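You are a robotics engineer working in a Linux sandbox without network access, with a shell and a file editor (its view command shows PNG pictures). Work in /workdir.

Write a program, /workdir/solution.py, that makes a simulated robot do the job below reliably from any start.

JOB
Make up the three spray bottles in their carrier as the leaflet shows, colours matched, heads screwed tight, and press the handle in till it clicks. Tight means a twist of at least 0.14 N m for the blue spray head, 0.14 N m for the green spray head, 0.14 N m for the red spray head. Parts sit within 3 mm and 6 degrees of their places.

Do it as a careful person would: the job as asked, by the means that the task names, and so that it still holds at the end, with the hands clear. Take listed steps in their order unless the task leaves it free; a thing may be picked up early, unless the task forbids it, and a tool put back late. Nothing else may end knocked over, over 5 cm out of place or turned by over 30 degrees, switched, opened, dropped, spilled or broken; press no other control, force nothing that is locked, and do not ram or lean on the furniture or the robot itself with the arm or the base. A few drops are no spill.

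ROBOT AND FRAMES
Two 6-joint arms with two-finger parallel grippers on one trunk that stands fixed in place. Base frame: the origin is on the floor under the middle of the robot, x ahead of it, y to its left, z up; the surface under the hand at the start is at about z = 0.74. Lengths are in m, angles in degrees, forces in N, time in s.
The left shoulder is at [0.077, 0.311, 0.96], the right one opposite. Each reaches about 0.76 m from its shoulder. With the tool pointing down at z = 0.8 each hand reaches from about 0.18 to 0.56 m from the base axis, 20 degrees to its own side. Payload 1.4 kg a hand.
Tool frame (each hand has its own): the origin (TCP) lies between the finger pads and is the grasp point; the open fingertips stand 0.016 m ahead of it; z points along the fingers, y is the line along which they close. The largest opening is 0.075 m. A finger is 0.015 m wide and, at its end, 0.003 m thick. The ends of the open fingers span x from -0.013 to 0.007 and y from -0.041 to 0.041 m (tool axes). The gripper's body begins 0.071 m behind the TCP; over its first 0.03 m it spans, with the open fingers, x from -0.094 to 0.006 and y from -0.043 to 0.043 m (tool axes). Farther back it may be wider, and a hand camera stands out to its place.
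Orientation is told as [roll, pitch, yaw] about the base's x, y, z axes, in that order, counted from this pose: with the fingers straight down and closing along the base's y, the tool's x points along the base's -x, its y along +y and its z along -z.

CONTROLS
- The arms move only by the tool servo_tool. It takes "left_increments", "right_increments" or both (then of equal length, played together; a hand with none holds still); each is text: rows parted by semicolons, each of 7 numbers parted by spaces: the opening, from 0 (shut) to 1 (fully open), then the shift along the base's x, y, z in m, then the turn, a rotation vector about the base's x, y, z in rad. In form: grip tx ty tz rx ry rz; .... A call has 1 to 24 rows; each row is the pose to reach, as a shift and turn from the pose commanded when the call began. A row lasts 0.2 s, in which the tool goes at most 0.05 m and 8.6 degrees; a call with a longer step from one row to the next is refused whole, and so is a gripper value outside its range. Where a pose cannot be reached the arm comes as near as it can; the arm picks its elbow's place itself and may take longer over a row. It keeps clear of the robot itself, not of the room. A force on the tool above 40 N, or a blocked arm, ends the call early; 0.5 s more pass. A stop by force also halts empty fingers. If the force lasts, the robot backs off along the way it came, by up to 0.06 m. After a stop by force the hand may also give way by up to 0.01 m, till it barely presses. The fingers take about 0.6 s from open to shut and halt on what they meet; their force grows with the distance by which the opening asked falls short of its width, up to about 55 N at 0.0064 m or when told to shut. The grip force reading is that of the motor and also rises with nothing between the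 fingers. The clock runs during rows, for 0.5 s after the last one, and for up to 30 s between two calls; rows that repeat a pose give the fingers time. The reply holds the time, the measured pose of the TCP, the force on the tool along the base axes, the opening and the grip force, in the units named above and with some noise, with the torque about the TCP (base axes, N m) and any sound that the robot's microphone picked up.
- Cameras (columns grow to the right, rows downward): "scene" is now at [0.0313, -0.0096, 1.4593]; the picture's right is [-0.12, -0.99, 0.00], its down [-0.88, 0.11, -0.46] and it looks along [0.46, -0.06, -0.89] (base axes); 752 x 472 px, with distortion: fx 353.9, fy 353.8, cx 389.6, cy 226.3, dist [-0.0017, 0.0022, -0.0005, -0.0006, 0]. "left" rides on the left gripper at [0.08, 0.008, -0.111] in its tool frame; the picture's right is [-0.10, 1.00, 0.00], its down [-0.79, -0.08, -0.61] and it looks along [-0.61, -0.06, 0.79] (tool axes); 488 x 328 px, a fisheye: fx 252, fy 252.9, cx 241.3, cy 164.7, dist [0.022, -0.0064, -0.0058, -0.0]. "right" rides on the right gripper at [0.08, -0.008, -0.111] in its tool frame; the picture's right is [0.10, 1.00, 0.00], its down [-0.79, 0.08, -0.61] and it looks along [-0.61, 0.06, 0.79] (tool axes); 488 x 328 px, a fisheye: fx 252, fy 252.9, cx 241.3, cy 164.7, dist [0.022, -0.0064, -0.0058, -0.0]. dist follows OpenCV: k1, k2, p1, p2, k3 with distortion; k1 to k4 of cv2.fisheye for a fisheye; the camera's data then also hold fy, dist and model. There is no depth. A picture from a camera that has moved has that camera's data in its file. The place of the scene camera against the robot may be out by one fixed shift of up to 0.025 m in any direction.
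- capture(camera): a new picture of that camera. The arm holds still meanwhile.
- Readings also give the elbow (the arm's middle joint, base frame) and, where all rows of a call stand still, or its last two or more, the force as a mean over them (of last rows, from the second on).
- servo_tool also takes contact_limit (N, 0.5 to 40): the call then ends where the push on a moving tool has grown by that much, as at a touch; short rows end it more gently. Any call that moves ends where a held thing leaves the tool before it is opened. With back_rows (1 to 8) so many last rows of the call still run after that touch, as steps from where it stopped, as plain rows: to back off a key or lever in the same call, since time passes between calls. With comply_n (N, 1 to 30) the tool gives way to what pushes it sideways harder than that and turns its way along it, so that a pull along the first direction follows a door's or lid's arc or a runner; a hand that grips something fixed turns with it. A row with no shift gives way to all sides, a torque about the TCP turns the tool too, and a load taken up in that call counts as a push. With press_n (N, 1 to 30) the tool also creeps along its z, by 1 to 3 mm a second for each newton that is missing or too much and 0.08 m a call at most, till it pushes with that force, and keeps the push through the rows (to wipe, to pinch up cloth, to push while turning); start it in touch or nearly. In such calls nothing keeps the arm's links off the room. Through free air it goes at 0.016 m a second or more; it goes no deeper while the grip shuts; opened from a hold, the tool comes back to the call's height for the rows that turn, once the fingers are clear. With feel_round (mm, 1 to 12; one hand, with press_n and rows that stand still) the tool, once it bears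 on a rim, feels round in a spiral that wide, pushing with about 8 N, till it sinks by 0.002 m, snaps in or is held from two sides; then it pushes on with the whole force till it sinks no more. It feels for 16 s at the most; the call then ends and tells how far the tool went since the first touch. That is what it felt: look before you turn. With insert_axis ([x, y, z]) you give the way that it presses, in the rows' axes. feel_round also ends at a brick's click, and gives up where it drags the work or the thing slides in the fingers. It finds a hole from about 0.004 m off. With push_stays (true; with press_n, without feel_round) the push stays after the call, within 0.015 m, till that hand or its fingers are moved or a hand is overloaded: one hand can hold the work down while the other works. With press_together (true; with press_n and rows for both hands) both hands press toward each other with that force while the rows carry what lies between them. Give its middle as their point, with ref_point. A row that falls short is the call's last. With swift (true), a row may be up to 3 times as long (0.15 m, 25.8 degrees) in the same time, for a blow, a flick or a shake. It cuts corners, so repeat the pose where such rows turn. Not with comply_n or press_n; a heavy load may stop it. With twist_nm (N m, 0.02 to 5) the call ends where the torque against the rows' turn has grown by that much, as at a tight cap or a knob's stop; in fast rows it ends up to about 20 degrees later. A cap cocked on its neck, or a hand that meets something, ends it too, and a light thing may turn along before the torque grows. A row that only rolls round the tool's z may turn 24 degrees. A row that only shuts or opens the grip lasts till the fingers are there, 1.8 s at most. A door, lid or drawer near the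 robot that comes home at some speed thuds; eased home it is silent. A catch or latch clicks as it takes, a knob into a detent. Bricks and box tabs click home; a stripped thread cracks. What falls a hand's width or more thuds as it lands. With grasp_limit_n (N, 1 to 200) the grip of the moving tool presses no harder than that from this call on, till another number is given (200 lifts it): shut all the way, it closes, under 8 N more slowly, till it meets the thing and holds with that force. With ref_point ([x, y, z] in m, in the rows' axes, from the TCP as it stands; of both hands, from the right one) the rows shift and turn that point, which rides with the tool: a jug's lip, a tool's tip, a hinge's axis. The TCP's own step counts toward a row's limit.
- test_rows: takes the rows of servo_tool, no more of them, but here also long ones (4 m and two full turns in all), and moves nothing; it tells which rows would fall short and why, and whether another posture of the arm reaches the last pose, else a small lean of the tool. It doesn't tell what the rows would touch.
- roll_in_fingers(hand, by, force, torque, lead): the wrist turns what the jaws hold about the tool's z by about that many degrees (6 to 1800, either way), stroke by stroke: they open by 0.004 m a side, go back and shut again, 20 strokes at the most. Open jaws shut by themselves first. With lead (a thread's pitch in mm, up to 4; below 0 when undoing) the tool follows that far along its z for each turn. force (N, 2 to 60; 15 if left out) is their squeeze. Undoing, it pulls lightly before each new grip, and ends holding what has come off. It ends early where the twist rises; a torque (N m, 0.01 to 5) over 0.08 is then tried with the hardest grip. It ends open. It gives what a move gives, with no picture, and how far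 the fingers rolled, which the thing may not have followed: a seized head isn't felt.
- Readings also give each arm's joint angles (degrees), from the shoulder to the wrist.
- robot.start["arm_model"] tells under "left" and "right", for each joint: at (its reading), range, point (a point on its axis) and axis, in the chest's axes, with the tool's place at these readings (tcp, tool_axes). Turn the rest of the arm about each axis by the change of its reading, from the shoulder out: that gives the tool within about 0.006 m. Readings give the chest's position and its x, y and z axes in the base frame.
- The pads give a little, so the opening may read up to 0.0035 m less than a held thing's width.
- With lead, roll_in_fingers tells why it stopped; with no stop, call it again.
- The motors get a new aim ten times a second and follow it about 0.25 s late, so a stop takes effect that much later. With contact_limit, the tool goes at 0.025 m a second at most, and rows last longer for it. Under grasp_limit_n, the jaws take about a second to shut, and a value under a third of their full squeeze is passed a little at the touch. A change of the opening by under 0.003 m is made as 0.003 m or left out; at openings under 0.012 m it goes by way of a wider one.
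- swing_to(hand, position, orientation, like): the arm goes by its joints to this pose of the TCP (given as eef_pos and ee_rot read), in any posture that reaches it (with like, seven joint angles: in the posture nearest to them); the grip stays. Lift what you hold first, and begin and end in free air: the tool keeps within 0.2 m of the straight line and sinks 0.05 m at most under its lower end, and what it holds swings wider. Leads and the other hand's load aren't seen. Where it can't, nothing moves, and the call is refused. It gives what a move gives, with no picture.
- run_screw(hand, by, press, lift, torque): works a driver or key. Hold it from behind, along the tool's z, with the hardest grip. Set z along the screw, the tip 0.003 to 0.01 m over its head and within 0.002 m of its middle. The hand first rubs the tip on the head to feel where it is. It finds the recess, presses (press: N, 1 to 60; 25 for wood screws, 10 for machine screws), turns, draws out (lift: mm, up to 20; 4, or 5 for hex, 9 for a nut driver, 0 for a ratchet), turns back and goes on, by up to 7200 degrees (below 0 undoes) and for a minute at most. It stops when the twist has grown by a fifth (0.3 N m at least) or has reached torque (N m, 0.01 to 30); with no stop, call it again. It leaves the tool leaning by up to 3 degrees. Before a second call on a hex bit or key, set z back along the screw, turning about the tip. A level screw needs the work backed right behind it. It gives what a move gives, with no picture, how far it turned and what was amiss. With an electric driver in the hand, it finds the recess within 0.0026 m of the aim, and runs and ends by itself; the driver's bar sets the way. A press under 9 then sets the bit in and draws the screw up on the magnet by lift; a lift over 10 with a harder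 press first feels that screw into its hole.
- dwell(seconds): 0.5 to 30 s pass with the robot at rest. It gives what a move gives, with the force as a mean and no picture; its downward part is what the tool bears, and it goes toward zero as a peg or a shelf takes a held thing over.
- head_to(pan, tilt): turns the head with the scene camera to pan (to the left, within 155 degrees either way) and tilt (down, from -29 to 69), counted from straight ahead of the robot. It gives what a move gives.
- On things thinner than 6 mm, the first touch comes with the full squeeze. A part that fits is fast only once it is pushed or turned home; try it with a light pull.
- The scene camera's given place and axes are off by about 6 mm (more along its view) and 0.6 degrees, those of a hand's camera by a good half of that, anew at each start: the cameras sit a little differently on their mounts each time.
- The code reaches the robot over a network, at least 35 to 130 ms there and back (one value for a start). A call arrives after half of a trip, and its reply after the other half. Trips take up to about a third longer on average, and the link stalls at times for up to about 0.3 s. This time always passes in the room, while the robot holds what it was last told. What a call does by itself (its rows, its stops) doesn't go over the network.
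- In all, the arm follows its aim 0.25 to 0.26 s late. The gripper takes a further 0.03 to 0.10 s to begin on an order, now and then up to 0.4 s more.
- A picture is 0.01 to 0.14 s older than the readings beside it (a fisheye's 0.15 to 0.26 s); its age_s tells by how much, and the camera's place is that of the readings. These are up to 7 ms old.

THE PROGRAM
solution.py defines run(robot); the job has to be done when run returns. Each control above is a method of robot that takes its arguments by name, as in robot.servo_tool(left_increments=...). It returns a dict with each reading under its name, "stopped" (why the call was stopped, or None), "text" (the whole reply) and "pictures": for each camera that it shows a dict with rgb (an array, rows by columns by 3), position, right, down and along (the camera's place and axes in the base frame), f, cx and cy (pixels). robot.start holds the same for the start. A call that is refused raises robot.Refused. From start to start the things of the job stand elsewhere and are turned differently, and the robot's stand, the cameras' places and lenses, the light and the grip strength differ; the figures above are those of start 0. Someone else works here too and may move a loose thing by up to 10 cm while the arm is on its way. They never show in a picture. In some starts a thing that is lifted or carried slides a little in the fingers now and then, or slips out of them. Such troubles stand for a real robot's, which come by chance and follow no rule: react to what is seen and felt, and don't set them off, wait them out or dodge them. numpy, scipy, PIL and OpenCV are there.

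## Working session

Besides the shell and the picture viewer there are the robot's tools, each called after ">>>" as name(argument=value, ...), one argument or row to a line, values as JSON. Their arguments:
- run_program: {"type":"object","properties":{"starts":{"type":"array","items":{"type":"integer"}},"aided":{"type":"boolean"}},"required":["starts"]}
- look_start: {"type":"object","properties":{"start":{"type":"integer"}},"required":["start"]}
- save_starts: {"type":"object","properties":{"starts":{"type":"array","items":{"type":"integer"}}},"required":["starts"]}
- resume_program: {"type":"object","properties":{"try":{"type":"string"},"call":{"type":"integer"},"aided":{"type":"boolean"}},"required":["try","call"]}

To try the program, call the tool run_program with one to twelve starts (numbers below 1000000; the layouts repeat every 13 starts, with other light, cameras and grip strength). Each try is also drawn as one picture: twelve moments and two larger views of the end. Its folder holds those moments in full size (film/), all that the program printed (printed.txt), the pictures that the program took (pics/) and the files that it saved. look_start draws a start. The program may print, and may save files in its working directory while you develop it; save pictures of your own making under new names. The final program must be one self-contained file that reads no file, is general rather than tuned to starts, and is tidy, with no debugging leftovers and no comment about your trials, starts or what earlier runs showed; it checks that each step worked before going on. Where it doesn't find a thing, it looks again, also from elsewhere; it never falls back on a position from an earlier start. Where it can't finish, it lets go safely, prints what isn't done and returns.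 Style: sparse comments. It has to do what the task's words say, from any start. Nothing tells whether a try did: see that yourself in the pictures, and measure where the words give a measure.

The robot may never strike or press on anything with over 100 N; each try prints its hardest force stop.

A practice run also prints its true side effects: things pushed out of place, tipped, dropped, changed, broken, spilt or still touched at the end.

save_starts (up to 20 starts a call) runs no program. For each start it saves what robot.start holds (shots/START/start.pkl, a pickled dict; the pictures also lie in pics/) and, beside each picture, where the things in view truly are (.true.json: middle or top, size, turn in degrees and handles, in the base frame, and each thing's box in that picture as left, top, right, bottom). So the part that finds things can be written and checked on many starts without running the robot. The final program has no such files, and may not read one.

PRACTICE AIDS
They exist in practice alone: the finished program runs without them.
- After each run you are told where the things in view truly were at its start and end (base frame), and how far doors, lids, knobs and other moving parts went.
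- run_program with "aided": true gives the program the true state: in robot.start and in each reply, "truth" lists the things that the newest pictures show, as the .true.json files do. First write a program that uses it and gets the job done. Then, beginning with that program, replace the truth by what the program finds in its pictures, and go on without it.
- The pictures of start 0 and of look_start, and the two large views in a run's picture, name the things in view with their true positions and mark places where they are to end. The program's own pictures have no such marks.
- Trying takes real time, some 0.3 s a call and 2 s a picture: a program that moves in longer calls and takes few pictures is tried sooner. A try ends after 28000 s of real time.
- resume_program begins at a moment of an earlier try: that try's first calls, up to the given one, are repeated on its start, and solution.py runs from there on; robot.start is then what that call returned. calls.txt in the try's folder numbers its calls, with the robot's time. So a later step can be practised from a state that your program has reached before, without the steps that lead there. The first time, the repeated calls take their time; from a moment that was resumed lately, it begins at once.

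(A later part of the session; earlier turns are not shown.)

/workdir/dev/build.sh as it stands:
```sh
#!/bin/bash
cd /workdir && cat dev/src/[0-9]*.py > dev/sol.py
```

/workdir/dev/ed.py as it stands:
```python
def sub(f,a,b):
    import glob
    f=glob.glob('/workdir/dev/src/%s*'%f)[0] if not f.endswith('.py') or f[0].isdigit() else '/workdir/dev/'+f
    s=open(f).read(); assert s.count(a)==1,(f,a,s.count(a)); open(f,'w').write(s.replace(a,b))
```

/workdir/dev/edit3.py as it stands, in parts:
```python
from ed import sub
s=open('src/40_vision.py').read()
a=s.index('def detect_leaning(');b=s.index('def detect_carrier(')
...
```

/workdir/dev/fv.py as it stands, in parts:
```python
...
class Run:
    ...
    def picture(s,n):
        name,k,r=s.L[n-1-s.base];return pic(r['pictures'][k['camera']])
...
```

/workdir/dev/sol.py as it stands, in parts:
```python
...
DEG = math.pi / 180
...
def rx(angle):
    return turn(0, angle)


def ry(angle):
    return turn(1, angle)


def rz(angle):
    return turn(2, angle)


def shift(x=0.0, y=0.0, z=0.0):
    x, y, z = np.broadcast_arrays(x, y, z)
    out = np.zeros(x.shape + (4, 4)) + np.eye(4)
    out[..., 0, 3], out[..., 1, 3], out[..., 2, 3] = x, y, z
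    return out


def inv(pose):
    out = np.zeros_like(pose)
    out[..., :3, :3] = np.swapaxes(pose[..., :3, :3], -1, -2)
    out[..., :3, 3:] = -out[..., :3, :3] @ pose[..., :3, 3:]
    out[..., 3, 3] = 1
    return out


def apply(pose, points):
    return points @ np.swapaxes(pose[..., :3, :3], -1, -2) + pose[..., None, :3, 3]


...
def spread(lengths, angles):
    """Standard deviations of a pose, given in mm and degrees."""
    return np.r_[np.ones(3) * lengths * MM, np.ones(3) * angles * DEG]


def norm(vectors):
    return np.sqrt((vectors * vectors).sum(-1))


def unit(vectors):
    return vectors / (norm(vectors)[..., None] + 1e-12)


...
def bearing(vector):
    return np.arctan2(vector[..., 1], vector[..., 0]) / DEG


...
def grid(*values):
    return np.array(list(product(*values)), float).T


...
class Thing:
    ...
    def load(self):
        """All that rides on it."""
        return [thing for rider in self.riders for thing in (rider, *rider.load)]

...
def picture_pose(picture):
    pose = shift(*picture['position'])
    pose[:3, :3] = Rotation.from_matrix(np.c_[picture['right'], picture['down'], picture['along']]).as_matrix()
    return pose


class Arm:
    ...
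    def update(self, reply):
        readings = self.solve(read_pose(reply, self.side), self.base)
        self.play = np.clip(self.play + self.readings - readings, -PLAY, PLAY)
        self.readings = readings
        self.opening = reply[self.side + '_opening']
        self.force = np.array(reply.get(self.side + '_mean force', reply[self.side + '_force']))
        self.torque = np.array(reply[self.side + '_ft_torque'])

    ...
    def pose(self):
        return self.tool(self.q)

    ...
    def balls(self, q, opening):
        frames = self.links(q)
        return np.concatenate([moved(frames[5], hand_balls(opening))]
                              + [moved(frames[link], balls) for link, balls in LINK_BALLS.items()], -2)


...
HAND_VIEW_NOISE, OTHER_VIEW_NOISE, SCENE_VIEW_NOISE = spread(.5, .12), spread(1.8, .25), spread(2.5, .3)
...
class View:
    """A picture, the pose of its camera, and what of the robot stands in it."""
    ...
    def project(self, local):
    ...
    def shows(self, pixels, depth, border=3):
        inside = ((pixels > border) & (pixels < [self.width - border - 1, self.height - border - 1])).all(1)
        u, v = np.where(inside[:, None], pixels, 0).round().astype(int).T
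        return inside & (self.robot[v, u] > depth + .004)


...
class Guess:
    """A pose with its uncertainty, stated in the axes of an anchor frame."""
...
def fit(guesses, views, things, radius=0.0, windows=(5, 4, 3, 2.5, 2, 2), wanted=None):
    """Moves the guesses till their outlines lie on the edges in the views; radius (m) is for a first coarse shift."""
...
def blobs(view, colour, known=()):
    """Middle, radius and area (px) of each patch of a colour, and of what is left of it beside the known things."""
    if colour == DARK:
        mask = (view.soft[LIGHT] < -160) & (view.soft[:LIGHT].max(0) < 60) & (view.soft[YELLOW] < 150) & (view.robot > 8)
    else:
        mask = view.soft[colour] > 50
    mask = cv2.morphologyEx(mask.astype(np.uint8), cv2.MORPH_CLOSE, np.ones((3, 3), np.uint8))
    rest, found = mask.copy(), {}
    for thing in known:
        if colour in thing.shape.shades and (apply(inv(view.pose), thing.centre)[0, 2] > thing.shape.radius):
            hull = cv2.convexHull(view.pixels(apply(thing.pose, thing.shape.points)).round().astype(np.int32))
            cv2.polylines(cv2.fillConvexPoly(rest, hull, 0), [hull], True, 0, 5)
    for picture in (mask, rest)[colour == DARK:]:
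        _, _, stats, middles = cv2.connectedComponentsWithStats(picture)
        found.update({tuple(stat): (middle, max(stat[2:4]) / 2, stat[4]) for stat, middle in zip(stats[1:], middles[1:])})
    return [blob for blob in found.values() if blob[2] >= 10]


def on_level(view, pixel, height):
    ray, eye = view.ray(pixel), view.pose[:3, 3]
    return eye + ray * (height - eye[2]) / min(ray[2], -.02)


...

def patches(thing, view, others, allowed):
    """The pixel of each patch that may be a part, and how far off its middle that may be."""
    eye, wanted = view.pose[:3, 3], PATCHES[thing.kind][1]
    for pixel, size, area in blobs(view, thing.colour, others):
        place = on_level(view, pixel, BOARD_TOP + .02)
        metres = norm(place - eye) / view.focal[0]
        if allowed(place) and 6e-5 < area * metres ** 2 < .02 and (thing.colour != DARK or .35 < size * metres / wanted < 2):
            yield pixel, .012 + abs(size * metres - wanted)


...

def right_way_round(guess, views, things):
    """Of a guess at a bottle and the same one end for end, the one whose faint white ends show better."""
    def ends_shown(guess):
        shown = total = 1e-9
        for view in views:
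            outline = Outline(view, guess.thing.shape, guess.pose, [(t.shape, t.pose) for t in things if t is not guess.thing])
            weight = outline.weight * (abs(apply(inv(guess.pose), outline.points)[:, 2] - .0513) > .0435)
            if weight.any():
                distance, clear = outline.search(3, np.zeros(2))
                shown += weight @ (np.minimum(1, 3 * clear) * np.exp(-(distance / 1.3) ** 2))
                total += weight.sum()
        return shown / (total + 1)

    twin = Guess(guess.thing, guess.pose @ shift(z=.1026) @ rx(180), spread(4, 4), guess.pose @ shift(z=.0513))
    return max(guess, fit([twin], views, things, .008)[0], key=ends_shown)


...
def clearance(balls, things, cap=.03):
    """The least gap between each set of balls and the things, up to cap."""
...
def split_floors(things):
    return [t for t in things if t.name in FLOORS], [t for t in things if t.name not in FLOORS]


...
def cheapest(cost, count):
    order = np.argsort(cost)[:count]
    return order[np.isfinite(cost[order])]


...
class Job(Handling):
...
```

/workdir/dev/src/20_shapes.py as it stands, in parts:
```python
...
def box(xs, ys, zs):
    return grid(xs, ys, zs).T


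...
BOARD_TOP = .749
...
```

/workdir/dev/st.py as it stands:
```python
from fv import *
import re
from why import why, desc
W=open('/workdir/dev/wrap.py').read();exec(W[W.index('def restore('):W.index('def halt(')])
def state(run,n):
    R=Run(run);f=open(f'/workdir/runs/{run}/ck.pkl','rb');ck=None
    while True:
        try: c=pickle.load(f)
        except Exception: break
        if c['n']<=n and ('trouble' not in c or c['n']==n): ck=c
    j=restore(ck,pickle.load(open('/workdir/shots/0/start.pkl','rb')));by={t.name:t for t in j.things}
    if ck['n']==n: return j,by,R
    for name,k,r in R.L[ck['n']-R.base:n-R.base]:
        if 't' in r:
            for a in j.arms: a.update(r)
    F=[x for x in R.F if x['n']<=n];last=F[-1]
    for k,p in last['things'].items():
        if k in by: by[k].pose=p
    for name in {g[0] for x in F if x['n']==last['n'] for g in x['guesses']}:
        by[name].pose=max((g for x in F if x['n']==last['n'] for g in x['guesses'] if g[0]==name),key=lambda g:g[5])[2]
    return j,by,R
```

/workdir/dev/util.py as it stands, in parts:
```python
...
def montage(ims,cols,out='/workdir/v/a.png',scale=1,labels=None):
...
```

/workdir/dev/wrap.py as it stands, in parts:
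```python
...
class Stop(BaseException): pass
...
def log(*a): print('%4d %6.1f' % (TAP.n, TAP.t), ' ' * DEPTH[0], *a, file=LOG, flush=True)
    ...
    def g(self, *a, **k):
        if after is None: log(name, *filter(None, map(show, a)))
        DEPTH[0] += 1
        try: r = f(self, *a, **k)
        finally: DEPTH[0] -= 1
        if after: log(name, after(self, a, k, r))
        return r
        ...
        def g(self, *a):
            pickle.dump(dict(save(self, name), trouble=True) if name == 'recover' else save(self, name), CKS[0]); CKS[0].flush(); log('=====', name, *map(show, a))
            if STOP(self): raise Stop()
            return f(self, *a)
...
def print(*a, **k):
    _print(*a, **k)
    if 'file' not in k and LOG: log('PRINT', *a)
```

View /workdir/v/a.png

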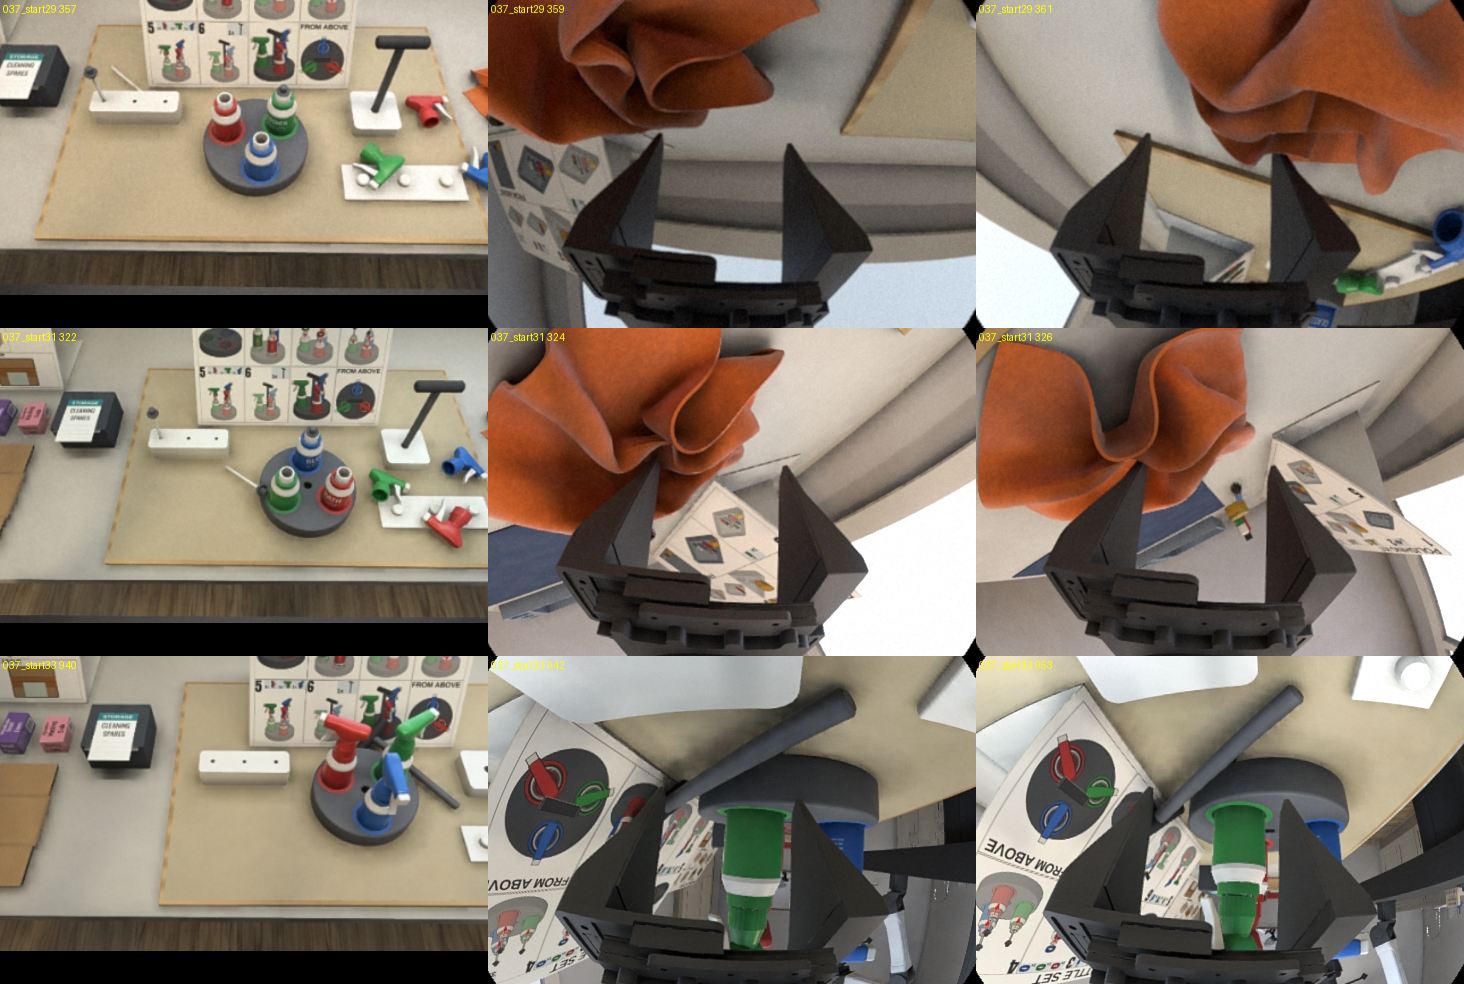

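```bash
cd /workdir/dev; sed -n 1,117p src/10_geometry.py | grep -v "^$" | head -100; cp -r src src_037
```

```text
"""Makes up three spray bottles in their carrier with two arms and three cameras.
Poses are 4x4 matrices in the base frame, lengths in metres, angles in degrees.
"""
import math
from contextlib import suppress
from functools import partial
from itertools import product
import cv2
import numpy as np
from scipy.sparse.csgraph import dijkstra
from scipy.spatial import ConvexHull
from scipy.spatial.distance import cdist
from scipy.spatial.transform import Rotation
MM = 1e-3
DEG = math.pi / 180
class Trouble(Exception):
    """A step did not work; the caller may look again and retry."""
class OutOfBounds(Trouble):
    """The controller would not take the arm along a route."""
class NoWay(Trouble):
    """No plan was found, so trying again is of little use till something else has changed."""
# ---------------------------------------------------------------- geometry
def turn(axis, angle):
    angle = np.asarray(angle, float) * DEG
    out = np.zeros(angle.shape + (4, 4))
    i, j = (axis + 1) % 3, (axis + 2) % 3
    out[..., axis, axis] = out[..., 3, 3] = 1
    out[..., i, i] = out[..., j, j] = np.cos(angle)
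    out[..., j, i] = np.sin(angle)
    out[..., i, j] = -out[..., j, i]
    return out
def rx(angle):
    return turn(0, angle)
def ry(angle):
    return turn(1, angle)
def rz(angle):
    return turn(2, angle)
def shift(x=0.0, y=0.0, z=0.0):
    x, y, z = np.broadcast_arrays(x, y, z)
    out = np.zeros(x.shape + (4, 4)) + np.eye(4)
    out[..., 0, 3], out[..., 1, 3], out[..., 2, 3] = x, y, z
    return out
def inv(pose):
    out = np.zeros_like(pose)
    out[..., :3, :3] = np.swapaxes(pose[..., :3, :3], -1, -2)
    out[..., :3, 3:] = -out[..., :3, :3] @ pose[..., :3, 3:]
    out[..., 3, 3] = 1
    return out
def apply(pose, points):
    return points @ np.swapaxes(pose[..., :3, :3], -1, -2) + pose[..., None, :3, 3]
def pose_of(twist):
    out = np.eye(4)
    out[:3, :3] = cv2.Rodrigues(np.array(twist[3:], float))[0]
    out[:3, 3] = twist[:3]
    return out
def twist_of(pose):
    return np.concatenate([pose[..., :3, 3], Rotation.from_matrix(pose[..., :3, :3]).as_rotvec()], -1)
def spread(lengths, angles):
    """Standard deviations of a pose, given in mm and degrees."""
    return np.r_[np.ones(3) * lengths * MM, np.ones(3) * angles * DEG]
def norm(vectors):
    return np.sqrt((vectors * vectors).sum(-1))
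def unit(vectors):
    return vectors / (norm(vectors)[..., None] + 1e-12)
def wrap(angle):
    return (angle + 180) % 360 - 180
def bearing(vector):
    return np.arctan2(vector[..., 1], vector[..., 0]) / DEG
def lean(pose):
    return math.acos(np.clip(pose[2, 2], -1, 1)) / DEG
def grid(*values):
    return np.array(list(product(*values)), float).T
DOWN = ry(180)
```

```bash
cd /workdir/dev; cat > /tmp/e.py <<'E'
from ed import sub
sub('40', '''def right_way_round(''', '''def streak_gauge(views, place, light):
    """A function that rates points (0 to 1) by whether all views show a thin light, or dark, thing there."""
    maps = []
    for view in views:
        width = (.006 if light else .022) * view.focal[0] / norm(place - view.pose[:3, 3])
        tone = np.log(cv2.GaussianBlur((np.min if light else np.max)(view.rgb, 2).astype(np.float32), (0, 0), .6) + .1 * view.level)
        streak = cv2.morphologyEx(tone, cv2.MORPH_TOPHAT if light else cv2.MORPH_BLACKHAT, np.ones((int(width) * 2 + 3,) * 2))
        streak = np.clip((streak - .04) / (.2 if light else .35), 0, 1)
        maps.append(cv2.GaussianBlur(streak if view.fisheye else cv2.dilate(streak, None), (0, 0), .5 + width / 7))

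    def gauge(points):
        flat, total = points.reshape(-1, 3), 0
        for view, streak in zip(views, maps):
            pixels = view.pixels(flat)
            seen = view.shows(pixels, norm(flat - view.pose[:3, 3]))
            u, v = np.where(seen[:, None], pixels, 0).round().astype(int).T
            total = total + np.where(seen, streak[v, u], .2)
        return (total / len(views)).reshape(points.shape[:-1]) ** 2

    return gauge


def detect_rod(thing, views, things, place, count=8):
    """Rough poses, best first, of a tube or the handle that rests anyhow within 0.2 m of a place."""
    length, light, dark_end = RODS[thing.kind]
    stem, end = (streak_gauge(views, place, shade) for shade in (light, False))
    rng, solid = np.random.default_rng(0), split_floors([t for t in things if t is not thing])[1]
    seeds = np.r_[place[:2], BOARD_TOP] + rng.uniform([-.2, -.2, -.01], [.2, .2, .12 if len(views) > 1 else .02], (500000, 3))
    seeds = seeds[cheapest(-stem(seeds), 12000)]
    seeds = seeds[clearance(np.c_[seeds, np.zeros(len(seeds))][:, None], solid, .004) > .002][:3000]
    a, b = seeds[rng.integers(len(seeds), size=(2, 150000))]
    pairs = np.flatnonzero(abs(norm(b - a) / length - .6) < .35)[:25000]
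    middles, ways = (a + b)[pairs] / 2, unit(b - a)[pairs]
    along = np.linspace(.03, .97, 14)[:, None] * length
    scores, found = stem(middles[:, None] + ways[:, None] * (along - length / 2)).mean(1), []
    flip, offset, roll = grid((0, 180), np.arange(-1.1, .1, .04) * length, range(0, 1 if light else 180, 12))
    for _ in range(count if len(pairs) else 0):
        middle, way = middles[scores.argmax()], ways[scores.argmax()]
        poses = shift(*middle) @ rz(bearing(way)) @ ry(math.acos(way[2]) / DEG) @ rx(flip) @ shift(z=offset) @ rz(roll)
        poses = poses[apply(poses, np.r_[dark_end, [[0, 0, 0]]])[..., 2].min(1) > BOARD_TOP - .04]
        if len(poses):
            total = stem(apply(poses, along * [0, 0, 1])).mean(1) + .5 * end(apply(poses, dark_end)).mean(1)
            found.append((total.max(), poses[total.argmax()]))
        scores[(norm(np.cross(middles - middle, way)) < .012) & (abs(ways @ way) > .97)] = 0
    return [pose for _, pose in sorted(found, key=lambda item: -item[0])]


def right_way_round(''')
sub('40', '''

def patches(''', '''# For each kind of rod: the length of its stem, whether that is light, and points in its dark end.
RODS = {'tube': (.112, True, box((0,), (0,), (118, 123, 128, 134))), 'handle': (.2, False, box(range(-36, 37, 12), (0,), (210,)))}


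def patches(''')
E
python /tmp/e.py; grep -n "def box" -A4 src/20_shapes.py; grep -n "def cheapest" -A5 src/*.py; grep -n "box((-.15\|box((-.05\|box((-.008" src/*.py | cut -c1-140
```

```text
29:def box(xs, ys, zs):
30-    return grid(xs, ys, zs).T
31-
32-
33-class Shape:
src/55_grasps.py:141:def cheapest(cost, count):
src/55_grasps.py-142-    order = np.argsort(cost)[:count]
src/55_grasps.py-143-    return order[np.isfinite(cost[order])]
src/55_grasps.py-144-
src/55_grasps.py-145-
src/55_grasps.py-146-def best_of(*options):
src/70_survey.py:215:        spread_out = apply(self.bench, box((-.15, .05), (-.42, -.2, 0, .2, .42), (.02,)))
src/70_survey.py:221:                    views = self.views_of(place + box((-.05, .05), (-.05, .05), (0,)), [])
src/80_handling.py:164:        points = apply(at(0), box((-.008, .008), (-.008, .008), (touch + .003, hover + .006)))Traceback (most recent call last):
  File "/tmp/e.py", line 1, in <module>
    from ed import sub
ModuleNotFoundError: No module named 'ed'
```

```bash
cd /workdir/dev; sed -i 's/(118, 123, 128, 134))),/(118, 123, 128, 134)) * MM),\n       /; s/(210,)))}/(210,)) * MM)}/' /tmp/e.py; PYTHONPATH=. python /tmp/e.py; ./build.sh; cat > u2.py <<'E'
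from st import *
# rod detection for every 'sight' of a dark part after a drop
def scene_view(R,j,n):
    m=max(i+1+R.base for i,(name,k,r) in enumerate(R.L[:n-R.base]) if name=='capture' and k['camera']=='scene')
    for name,k,r in R.L[:m-R.base]:
        if 't' in r:
            for a in j.arms: a.update(r)
    p=R.picture(m);return View(p,j.scene_error@picture_pose(p),SCENE_VIEW_NOISE,np.vstack([a.balls(a.q,.075) for a in j.arms])),m
if __name__=='__main__':
  for run in sys.argv[1:]:
    R=Run(run);log=open(f'/workdir/runs/{run}/log.txt').read()
    for n0,name,at in re.findall(r'(\d+) +\S+ +PRINT Trying again: DROP (dip tube \d|handle) at \[(.*)\]',log):
        n0=int(n0);at=np.array([float(x) for x in at.split()])/100
        fs={f['n']:f for f in R.F if f['n']>n0 and f['who']=='sight' and f['guesses'][0][0]==name and len(f['views'])==2}
        for k,(n,f) in enumerate(list(fs.items())[:3]):
            j,by,_=state(run,n);sv,m=scene_view(R,j,n)
            tr=[t for t in R.L[m-1-R.base][2]['truth'] if name.split()[-2 if 'tube' in name else 0] in t['name'] and t['tilt']>20]
            if not tr: continue
            tr=tr[0];c=np.array(tr['centre']);G,V,T=R.load(f);t=G[0].thing;t.pose=None;T=[x for x in T if x is not t]
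            if k==0:
                t0=time.time();P=detect_rod(t,[sv],T,at*[1,1,0]+[0,0,.77])
                print(run,name,'tilt',tr['tilt'],'scene only:',[int(norm((apply(p,t.shape.centre)[0]-c)[:2])*1e3) for p in P],'%.1fs'%(time.time()-t0))
            place=np.mean([on_level(v,v.middle,.77) for v in V],0)
            if min(v.shows(v.pixels(c[None]),np.array([.2]))[0] for v in V)==0: continue
            t0=time.time();P=detect_rod(t,V+[sv],T,c+[.04,-.04,0]);t1=time.time()-t0
            gs=[fit([Guess(t,p,spread(12,8),shift(*apply(p,t.shape.centre)[0]))],V,T,.012,(7,5,4,3,2,2))[0] for p in P]
            print('   ',n,'old %.2f'%max(x['guesses'][0][5] for x in R.F if x['n']==n and x['guesses'][0][0]==name),' '.join('%d:%.2f/%d'%(norm(apply(g.pose,t.shape.centre)[0]-c)*1e3,g.score,g.support) for g in gs),'%.1fs'%t1)
E
OMP_NUM_THREADS=1 python u2.py 037_start{26,27,28,29,30,31} & OMP_NUM_THREADS=1 python u2.py 037_start{32,33,34,36,37,38} > /tmp/o2; wait; cat /tmp/o2
```

```text
037_start26 dip tube 2 tilt 113 scene only: [159, 153, 20, 163, 92, 133, 146, 172] 0.2s
    327 old 0.83 3:0.83/175 3:0.83/175 3:0.82/175 4:0.58/117 272:0.41/41 279:0.24/101 235:0.20/78 268:0.38/18 0.5s
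037_start27 handle tilt 98 scene only: [168, 170, 67, 83, 185, 180, 115, 221] 0.2s
    834 old 0.87 14:0.72/385 25:0.45/234 9:0.87/437 5:0.55/249 9:0.87/436 27:0.49/340 186:0.06/135 40:0.44/263 0.6s
037_start28 handle tilt 74 scene only: [140, 146, 132, 172, 218, 155, 167, 207] 0.2s
    837 old 0.25 53:0.21/424 97:0.25/434 77:0.15/317 94:0.08/157 105:0.16/263 109:0.22/259 136:0.06/272 79:0.21/433 0.6s
    842 old 0.27 61:0.13/183 63:0.19/209 69:0.13/148 64:0.15/227 70:0.15/129 64:0.18/196 93:0.14/109 89:0.18/163 0.5s
037_start29 dip tube 2 tilt 86 scene only: [115, 107, 212, 218, 227, 206, 208, 229] 0.2s
037_start30 dip tube 2 tilt 86 scene only: [245, 42, 243, 44, 154, 143, 253, 178] 0.2s
    348 old 0.61 232:0.36/69 150:0.33/78 288:0.41/15 253:0.56/27 182:0.26/7 120:0.15/81 134:0.24/31 144:0.14/78 0.5s
    375 old 0.91 4:0.91/203 3:0.93/201 4:0.91/201 13:0.56/200 5:0.91/198 4:0.91/202 4:0.72/165 13:0.42/133 0.5s
037_start31 dip tube 2 tilt 66 scene only: [130, 186, 223, 180, 157, 222, 177, 143] 0.2s
037_start32 dip tube 2 tilt 86 scene only: [149, 143, 57, 84, 170, 171, 87, 161] 0.2s
    328 old 0.89 8:0.88/175 112:0.36/117 230:0.16/3 238:0.16/2 114:0.51/126 132:0.30/113 146:-0.01/84 92:0.23/121 0.5s
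037_start33 handle tilt 82 scene only: [118, 75, 66, 11, 66, 110, 120, 33] 0.3s
    944 old 0.24 86:0.12/226 129:0.21/163 153:0.14/43 145:0.31/106 154:0.14/116 207:0.00/0 7:0.47/368 159:0.21/100 0.6s
    953 old 0.52 44:0.43/181 43:0.37/95 32:0.22/168 87:0.36/86 20:0.30/260 71:0.44/186 174:0.20/120 17:0.32/269 0.5s
    962 old 0.57 152:0.38/141 135:0.43/189 169:0.39/79 110:0.28/201 30:0.27/309 144:0.17/69 145:0.39/156 61:0.48/241 0.6s
037_start34 dip tube 3 tilt 86 scene only: [51, 94, 109, 96, 105, 75, 120, 115] 0.2s
    385 old 0.78 11:0.78/164 236:0.35/22 222:0.42/30 214:0.38/65 217:0.41/83 209:0.40/65 232:0.23/30 189:0.15/82 0.4s
037_start36 handle tilt 105 scene only: [137, 186, 143, 146, 115, 122, 136, 214] 0.2s
    997 old 0.42 5:0.75/468 11:0.46/448 69:0.11/210 111:0.17/215 71:0.21/125 53:0.11/174 77:0.09/185 85:0.08/147 0.5s
037_start37 dip tube 3 tilt 86 scene only: [117, 93, 47, 43, 53, 56, 51, 240] 0.2s
    381 old 0.94 12:0.94/102 13:0.93/101 36:0.69/72 124:0.25/78 66:0.51/73 79:0.39/99 107:0.38/20 72:0.44/115 0.4s
037_start38 dip tube 1 tilt 86 scene only: [147, 153, 137, 123, 141, 158, 112, 77] 0.2s
    308 old 0.86 133:0.19/76 131:0.35/83 102:0.41/27 94:0.43/38 95:0.36/72 253:0.43/26 91:0.44/54 100:0.12/74 0.5s
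    317 old 0.86 14:0.85/149 181:0.48/31 195:0.45/26 192:0.26/59 23:0.84/124 207:0.45/18 174:0.57/25 112:0.31/83 0.4s
```

```bash
cd /workdir/dev; cat > u3.py <<'E'
from u2 import *
ims=[];lab=[]
for run,n,name,use in (('037_start28',837,'handle',1),('037_start29',361,'dip tube 2',0),('037_start31',326,'dip tube 2',0),('037_start33',953,'handle',1)):
    j,by,R=state(run,n);sv,m=scene_view(R,j,n);f=[f for f in R.F if f['n']==n][0];G,V,T=R.load(f);t=G[0].thing;T=[x for x in T if x is not t]
    c=np.array([x for x in R.L[m-1][2]['truth'] if t.kind in x['name'] and x['tilt']>20][0]['centre'])
    for v in [sv]+(V if use else []):
        g=streak_gauge([v],c,t.kind=='tube',*([T] if streak_gauge.__code__.co_argcount>3 else []));mp=[x.cell_contents for x in g.__closure__ if isinstance(x.cell_contents,list) and isinstance(x.cell_contents[0],np.ndarray)][0][0]
        im=(v.rgb*.5).astype(np.uint8);im[...,0]=np.clip(im[...,0]+mp*200,0,255)
        if not v.fisheye: u=v.pixels(c[None])[0];im=cv2.resize(cv2.getRectSubPix(im,(244,164),tuple(map(float,u))),None,fx=2,fy=2)
        ims.append(im)
montage(ims,3)
E
python u3.py
```

```text
(no output)
```

View /workdir/v/a.png

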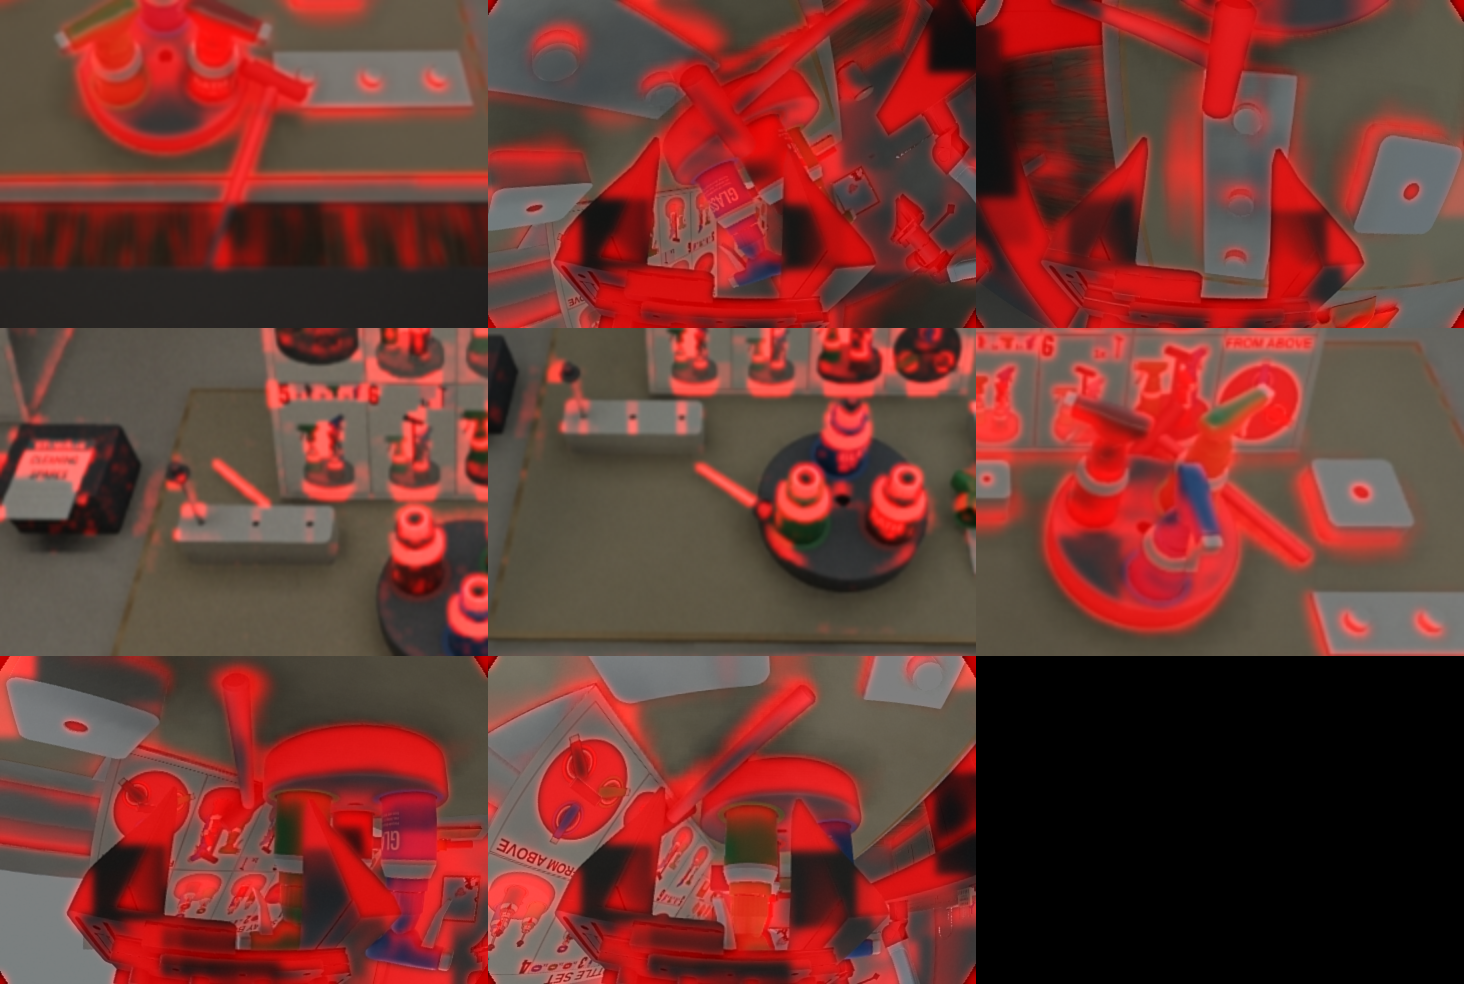

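```bash
cd /workdir/dev; cat > /tmp/e.py <<'E'
from ed import sub
import re
s=open('src/40_vision.py').read()
a=s.index('def streak_gauge');b=s.index('    def gauge(points)')
s=s[:a]+'''def covered(view, things):
    """A mask of where these things stand in a view."""
    mask = np.zeros((view.height, view.width), np.uint8)
    for thing in things:
        local = apply(inv(view.pose) @ thing.pose, thing.shape.points)
        local = local[local[:, 2] > .3 * norm(local)]
        if len(local):
            cv2.fillConvexPoly(mask, cv2.convexHull(view.project(local).round().astype(np.int32)), 1)
    return cv2.dilate(mask, np.ones((5, 5), np.uint8)) > 0


def streak_gauge(views, place, light, things):
    """A function that rates points (0 to 1) by whether all views show a thin light, or dark, thing there."""
    maps = []
    for view in views:
        step = (.007 if light else .016) * view.focal[0] / norm(place - view.pose[:3, 3])
        tone = view.rgb.min(2) if light else view.rgb.max(2)
        tone = np.log(cv2.GaussianBlur(tone + np.float32(.1 * view.level), (0, 0), .5 + step / 12)) * (1 if light else -1)
        offsets = (step * rz(np.arange(0, 180, 15))[:, :2, 0]).round().astype(int)
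        sides = np.min([np.maximum(np.roll(tone, offset, (0, 1)), np.roll(tone, -offset, (0, 1))) for offset in offsets], 0)
        streak = np.clip((tone - sides - (.04 if light else .15)) / (.16 if light else .3), 0, 1)
        streak = np.where(covered(view, things), np.minimum(streak, .3), streak)
        maps.append(cv2.GaussianBlur(streak if view.fisheye else cv2.dilate(streak, None), (0, 0), .5 + step / 8))

'''+s[b:]
open('src/40_vision.py','w').write(s)
sub('40','''    stem, end = (streak_gauge(views, place, shade) for shade in (light, False))
    rng, solid = np.random.default_rng(0), split_floors([t for t in things if t is not thing])[1]
''','''    rng, solid = np.random.default_rng(0), split_floors([t for t in things if t is not thing])[1]
    stem, end = (streak_gauge(views, place, shade, [t for t in solid if t.shape.radius < .3]) for shade in (light, False))
''')
sub('40','''    rest, found = mask.copy(), {}
    for thing in known:
        if colour in thing.shape.shades and (apply(inv(view.pose), thing.centre)[0, 2] > thing.shape.radius):
            hull = cv2.convexHull(view.pixels(apply(thing.pose, thing.shape.points)).round().astype(np.int32))
            cv2.polylines(cv2.fillConvexPoly(rest, hull, 0), [hull], True, 0, 5)
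''','''    rest, found = mask * ~covered(view, [t for t in known if colour in t.shape.shades]), {}
''')
E
PYTHONPATH=. python /tmp/e.py; ./build.sh; python -c "
from sol import *
class R: start=__import__('pickle').load(open('/workdir/shots/0/start.pkl','rb'))
print([(t.name,round(t.shape.radius,2)) for t in Job(R).things if t.kind=='fixture'])"
sed -i 's/\*(\[T\] if streak_gauge.__code__.co_argcount>3 else \[\])/[x for x in T if x.shape.radius<.3]/' u3.py
OMP_NUM_THREADS=1 python u2.py 037_start{26,27,28,29,30,31} & OMP_NUM_THREADS=1 python u2.py 037_start{32,33,34,36,37,38} > /tmp/o2; wait; cat /tmp/o2
```

```text
[('trunk', np.float64(0.56)), ('label feeder', np.float64(0.1)), ('board', np.float64(0.47)), ('tube stand', np.float64(0.09)), ('handle stand', np.float64(0.07)), ('rack', np.float64(0.12)), ('leaflet', np.float64(0.26)), ('table', np.float64(1.81)), ('wall', np.float64(1.59)), ('left clutter', np.float64(0.5)), ('right clutter', np.float64(0.5)), ('left leaflet', np.float64(0.44)), ('right leaflet', np.float64(0.44))]
037_start26 dip tube 2 tilt 113 scene only: [12, 46, 30, 6, 11, 30, 7, 4] 0.2s
    327 old 0.83 10:0.68/167 3:0.83/174 25:0.49/162 22:0.62/57 15:0.36/71 33:0.20/117 5:0.29/108 15:0.38/83 0.5s
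037_start27 handle tilt 98 scene only: [27, 27, 15, 6, 13, 12, 10, 24] 0.2s
    834 old 0.87 18:0.74/283 17:0.66/397 10:0.60/388 14:0.72/297 58:0.43/293 21:0.69/309 10:0.57/378 5:0.64/165 0.5s
037_start28 handle tilt 74 scene only: [1, 65, 70, 69, 74, 11, 93, 112] 0.2s
    837 old 0.25 92:0.21/361 98:0.21/345 74:0.15/228 65:0.24/245 56:0.25/442 68:0.23/255 73:0.34/271 78:0.24/445 0.5s
    842 old 0.27 102:0.20/178 13:0.11/177 13:0.28/250 9:0.24/266 90:0.08/96 74:0.16/183 25:0.24/145 102:0.17/206 0.5s
037_start29 dip tube 2 tilt 86 scene only: [14, 13, 29, 9, 13, 31, 17, 12] 0.2s
037_start30 dip tube 2 tilt 86 scene only: [39, 38, 32, 34, 31, 32, 47, 50] 0.2s
    348 old 0.61 7:0.91/120 43:0.32/115 46:0.33/110 41:0.30/51 40:0.81/73 51:0.13/32 27:0.26/114 45:0.40/46 0.5s
    375 old 0.91 4:0.91/202 4:0.91/202 4:0.91/203 18:0.56/180 4:0.91/202 7:0.89/188 23:0.60/218 15:0.39/131 0.5s
037_start31 dip tube 2 tilt 66 scene only: [7, 9, 13, 23, 27, 12, 43, 32] 0.2s
037_start32 dip tube 2 tilt 86 scene only: [28, 13, 31, 33, 16, 9, 55, 2] 0.2s
    328 old 0.89 8:0.88/175 8:0.87/173 19:0.68/147 8:0.86/173 18:0.40/140 5:0.28/123 19:0.42/104 13:0.22/175 0.5s
037_start33 handle tilt 82 scene only: [61, 99, 15, 113, 112, 31, 115, 136] 0.2s
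    944 old 0.24 16:0.41/376 130:0.11/358 14:0.43/403 22:0.28/347 9:0.30/394 27:0.26/387 131:0.14/260 10:0.40/409 0.5s
    953 old 0.52 134:0.18/424 98:0.21/276 154:0.18/150 106:0.18/287 110:0.11/339 113:0.09/241 88:0.10/278 17:0.27/330 0.5s
    962 old 0.57 223:0.38/89 140:0.00/36 107:0.25/221 118:0.16/246 135:0.20/230 127:0.12/190 15:0.44/353 157:0.26/184 0.5s
037_start34 dip tube 3 tilt 86 scene only: [35, 18, 23, 17, 5, 30, 4, 9] 0.2s
    385 old 0.78 11:0.78/164 22:0.44/92 16:0.66/111 11:0.80/163 11:0.80/163 18:0.42/111 11:0.78/164 24:0.28/69 0.5s
037_start36 handle tilt 105 scene only: [87, 62, 55, 77, 73, 83, 80, 80] 0.2s
    997 old 0.42 85:0.11/164 70:0.21/119 64:0.08/196 73:0.16/140 59:0.11/196 78:0.13/234 58:0.43/301 85:0.07/129 0.5s
037_start37 dip tube 3 tilt 86 scene only: [9, 24, 25, 29, 31, 5, 38, 7] 0.2s
    381 old 0.94 12:0.93/100 8:0.85/98 12:0.93/102 13:0.93/102 19:0.83/101 40:0.65/36 14:0.80/65 12:0.43/55 0.5s
037_start38 dip tube 1 tilt 86 scene only: [35, 25, 31, 24, 40, 10, 19, 1] 0.2s
    308 old 0.86 21:0.86/152 22:0.84/135 17:0.86/154 25:0.86/148 19:0.72/104 30:0.80/128 23:0.86/148 21:0.42/183 0.5s
    317 old 0.86 14:0.86/151 14:0.86/150 13:0.86/151 33:0.69/77 19:0.78/131 30:0.64/80 3:0.47/117 13:0.86/151 0.5s
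```

```bash
cd /workdir/dev; cat > u3.py <<'E'
from u2 import *
ims=[];lab=[]
for run,n,name,use in (('037_start28',837,'handle',1),('037_start36',997,'handle',1),('037_start33',944,'handle',1)):
    j,by,R=state(run,n);sv,m=scene_view(R,j,n);f=[f for f in R.F if f['n']==n][0];G,V,T=R.load(f);t=G[0].thing;T=[x for x in T if x is not t]
    c=np.array([x for x in R.L[m-1][2]['truth'] if t.kind in x['name'] and x['tilt']>20][0]['centre'])
    P=detect_rod(t,V+[sv],T,c+[.04,-.04,0])
    for v in [sv]+(V if use else []):
        g=streak_gauge([v],c,t.kind=='tube',[x for x in T if x.shape.radius<.3]);mp=[x.cell_contents for x in g.__closure__ if isinstance(x.cell_contents,list) and isinstance(x.cell_contents[0],np.ndarray)][0][0]
        im=(v.rgb*.7).astype(np.uint8);im[...,0]=np.clip(im[...,0]+mp*200,0,255)
        for p,col in zip(P,((0,255,0),(0,255,255))):
            for q in v.pixels(apply(p,np.r_[RODS['handle'][2],np.linspace(0,.2,14)[:,None]*[0,0,1]])): cv2.circle(im,tuple(q.round().astype(int).tolist()),1+v.fisheye,col,-1)
        if not v.fisheye: u=v.pixels(c[None])[0];im=cv2.resize(cv2.getRectSubPix(im,(244,164),tuple(map(float,u))),None,fx=2,fy=2)
        ims.append(im)
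montage(ims,3)
E
python u3.py
```

```text
(no output)
```

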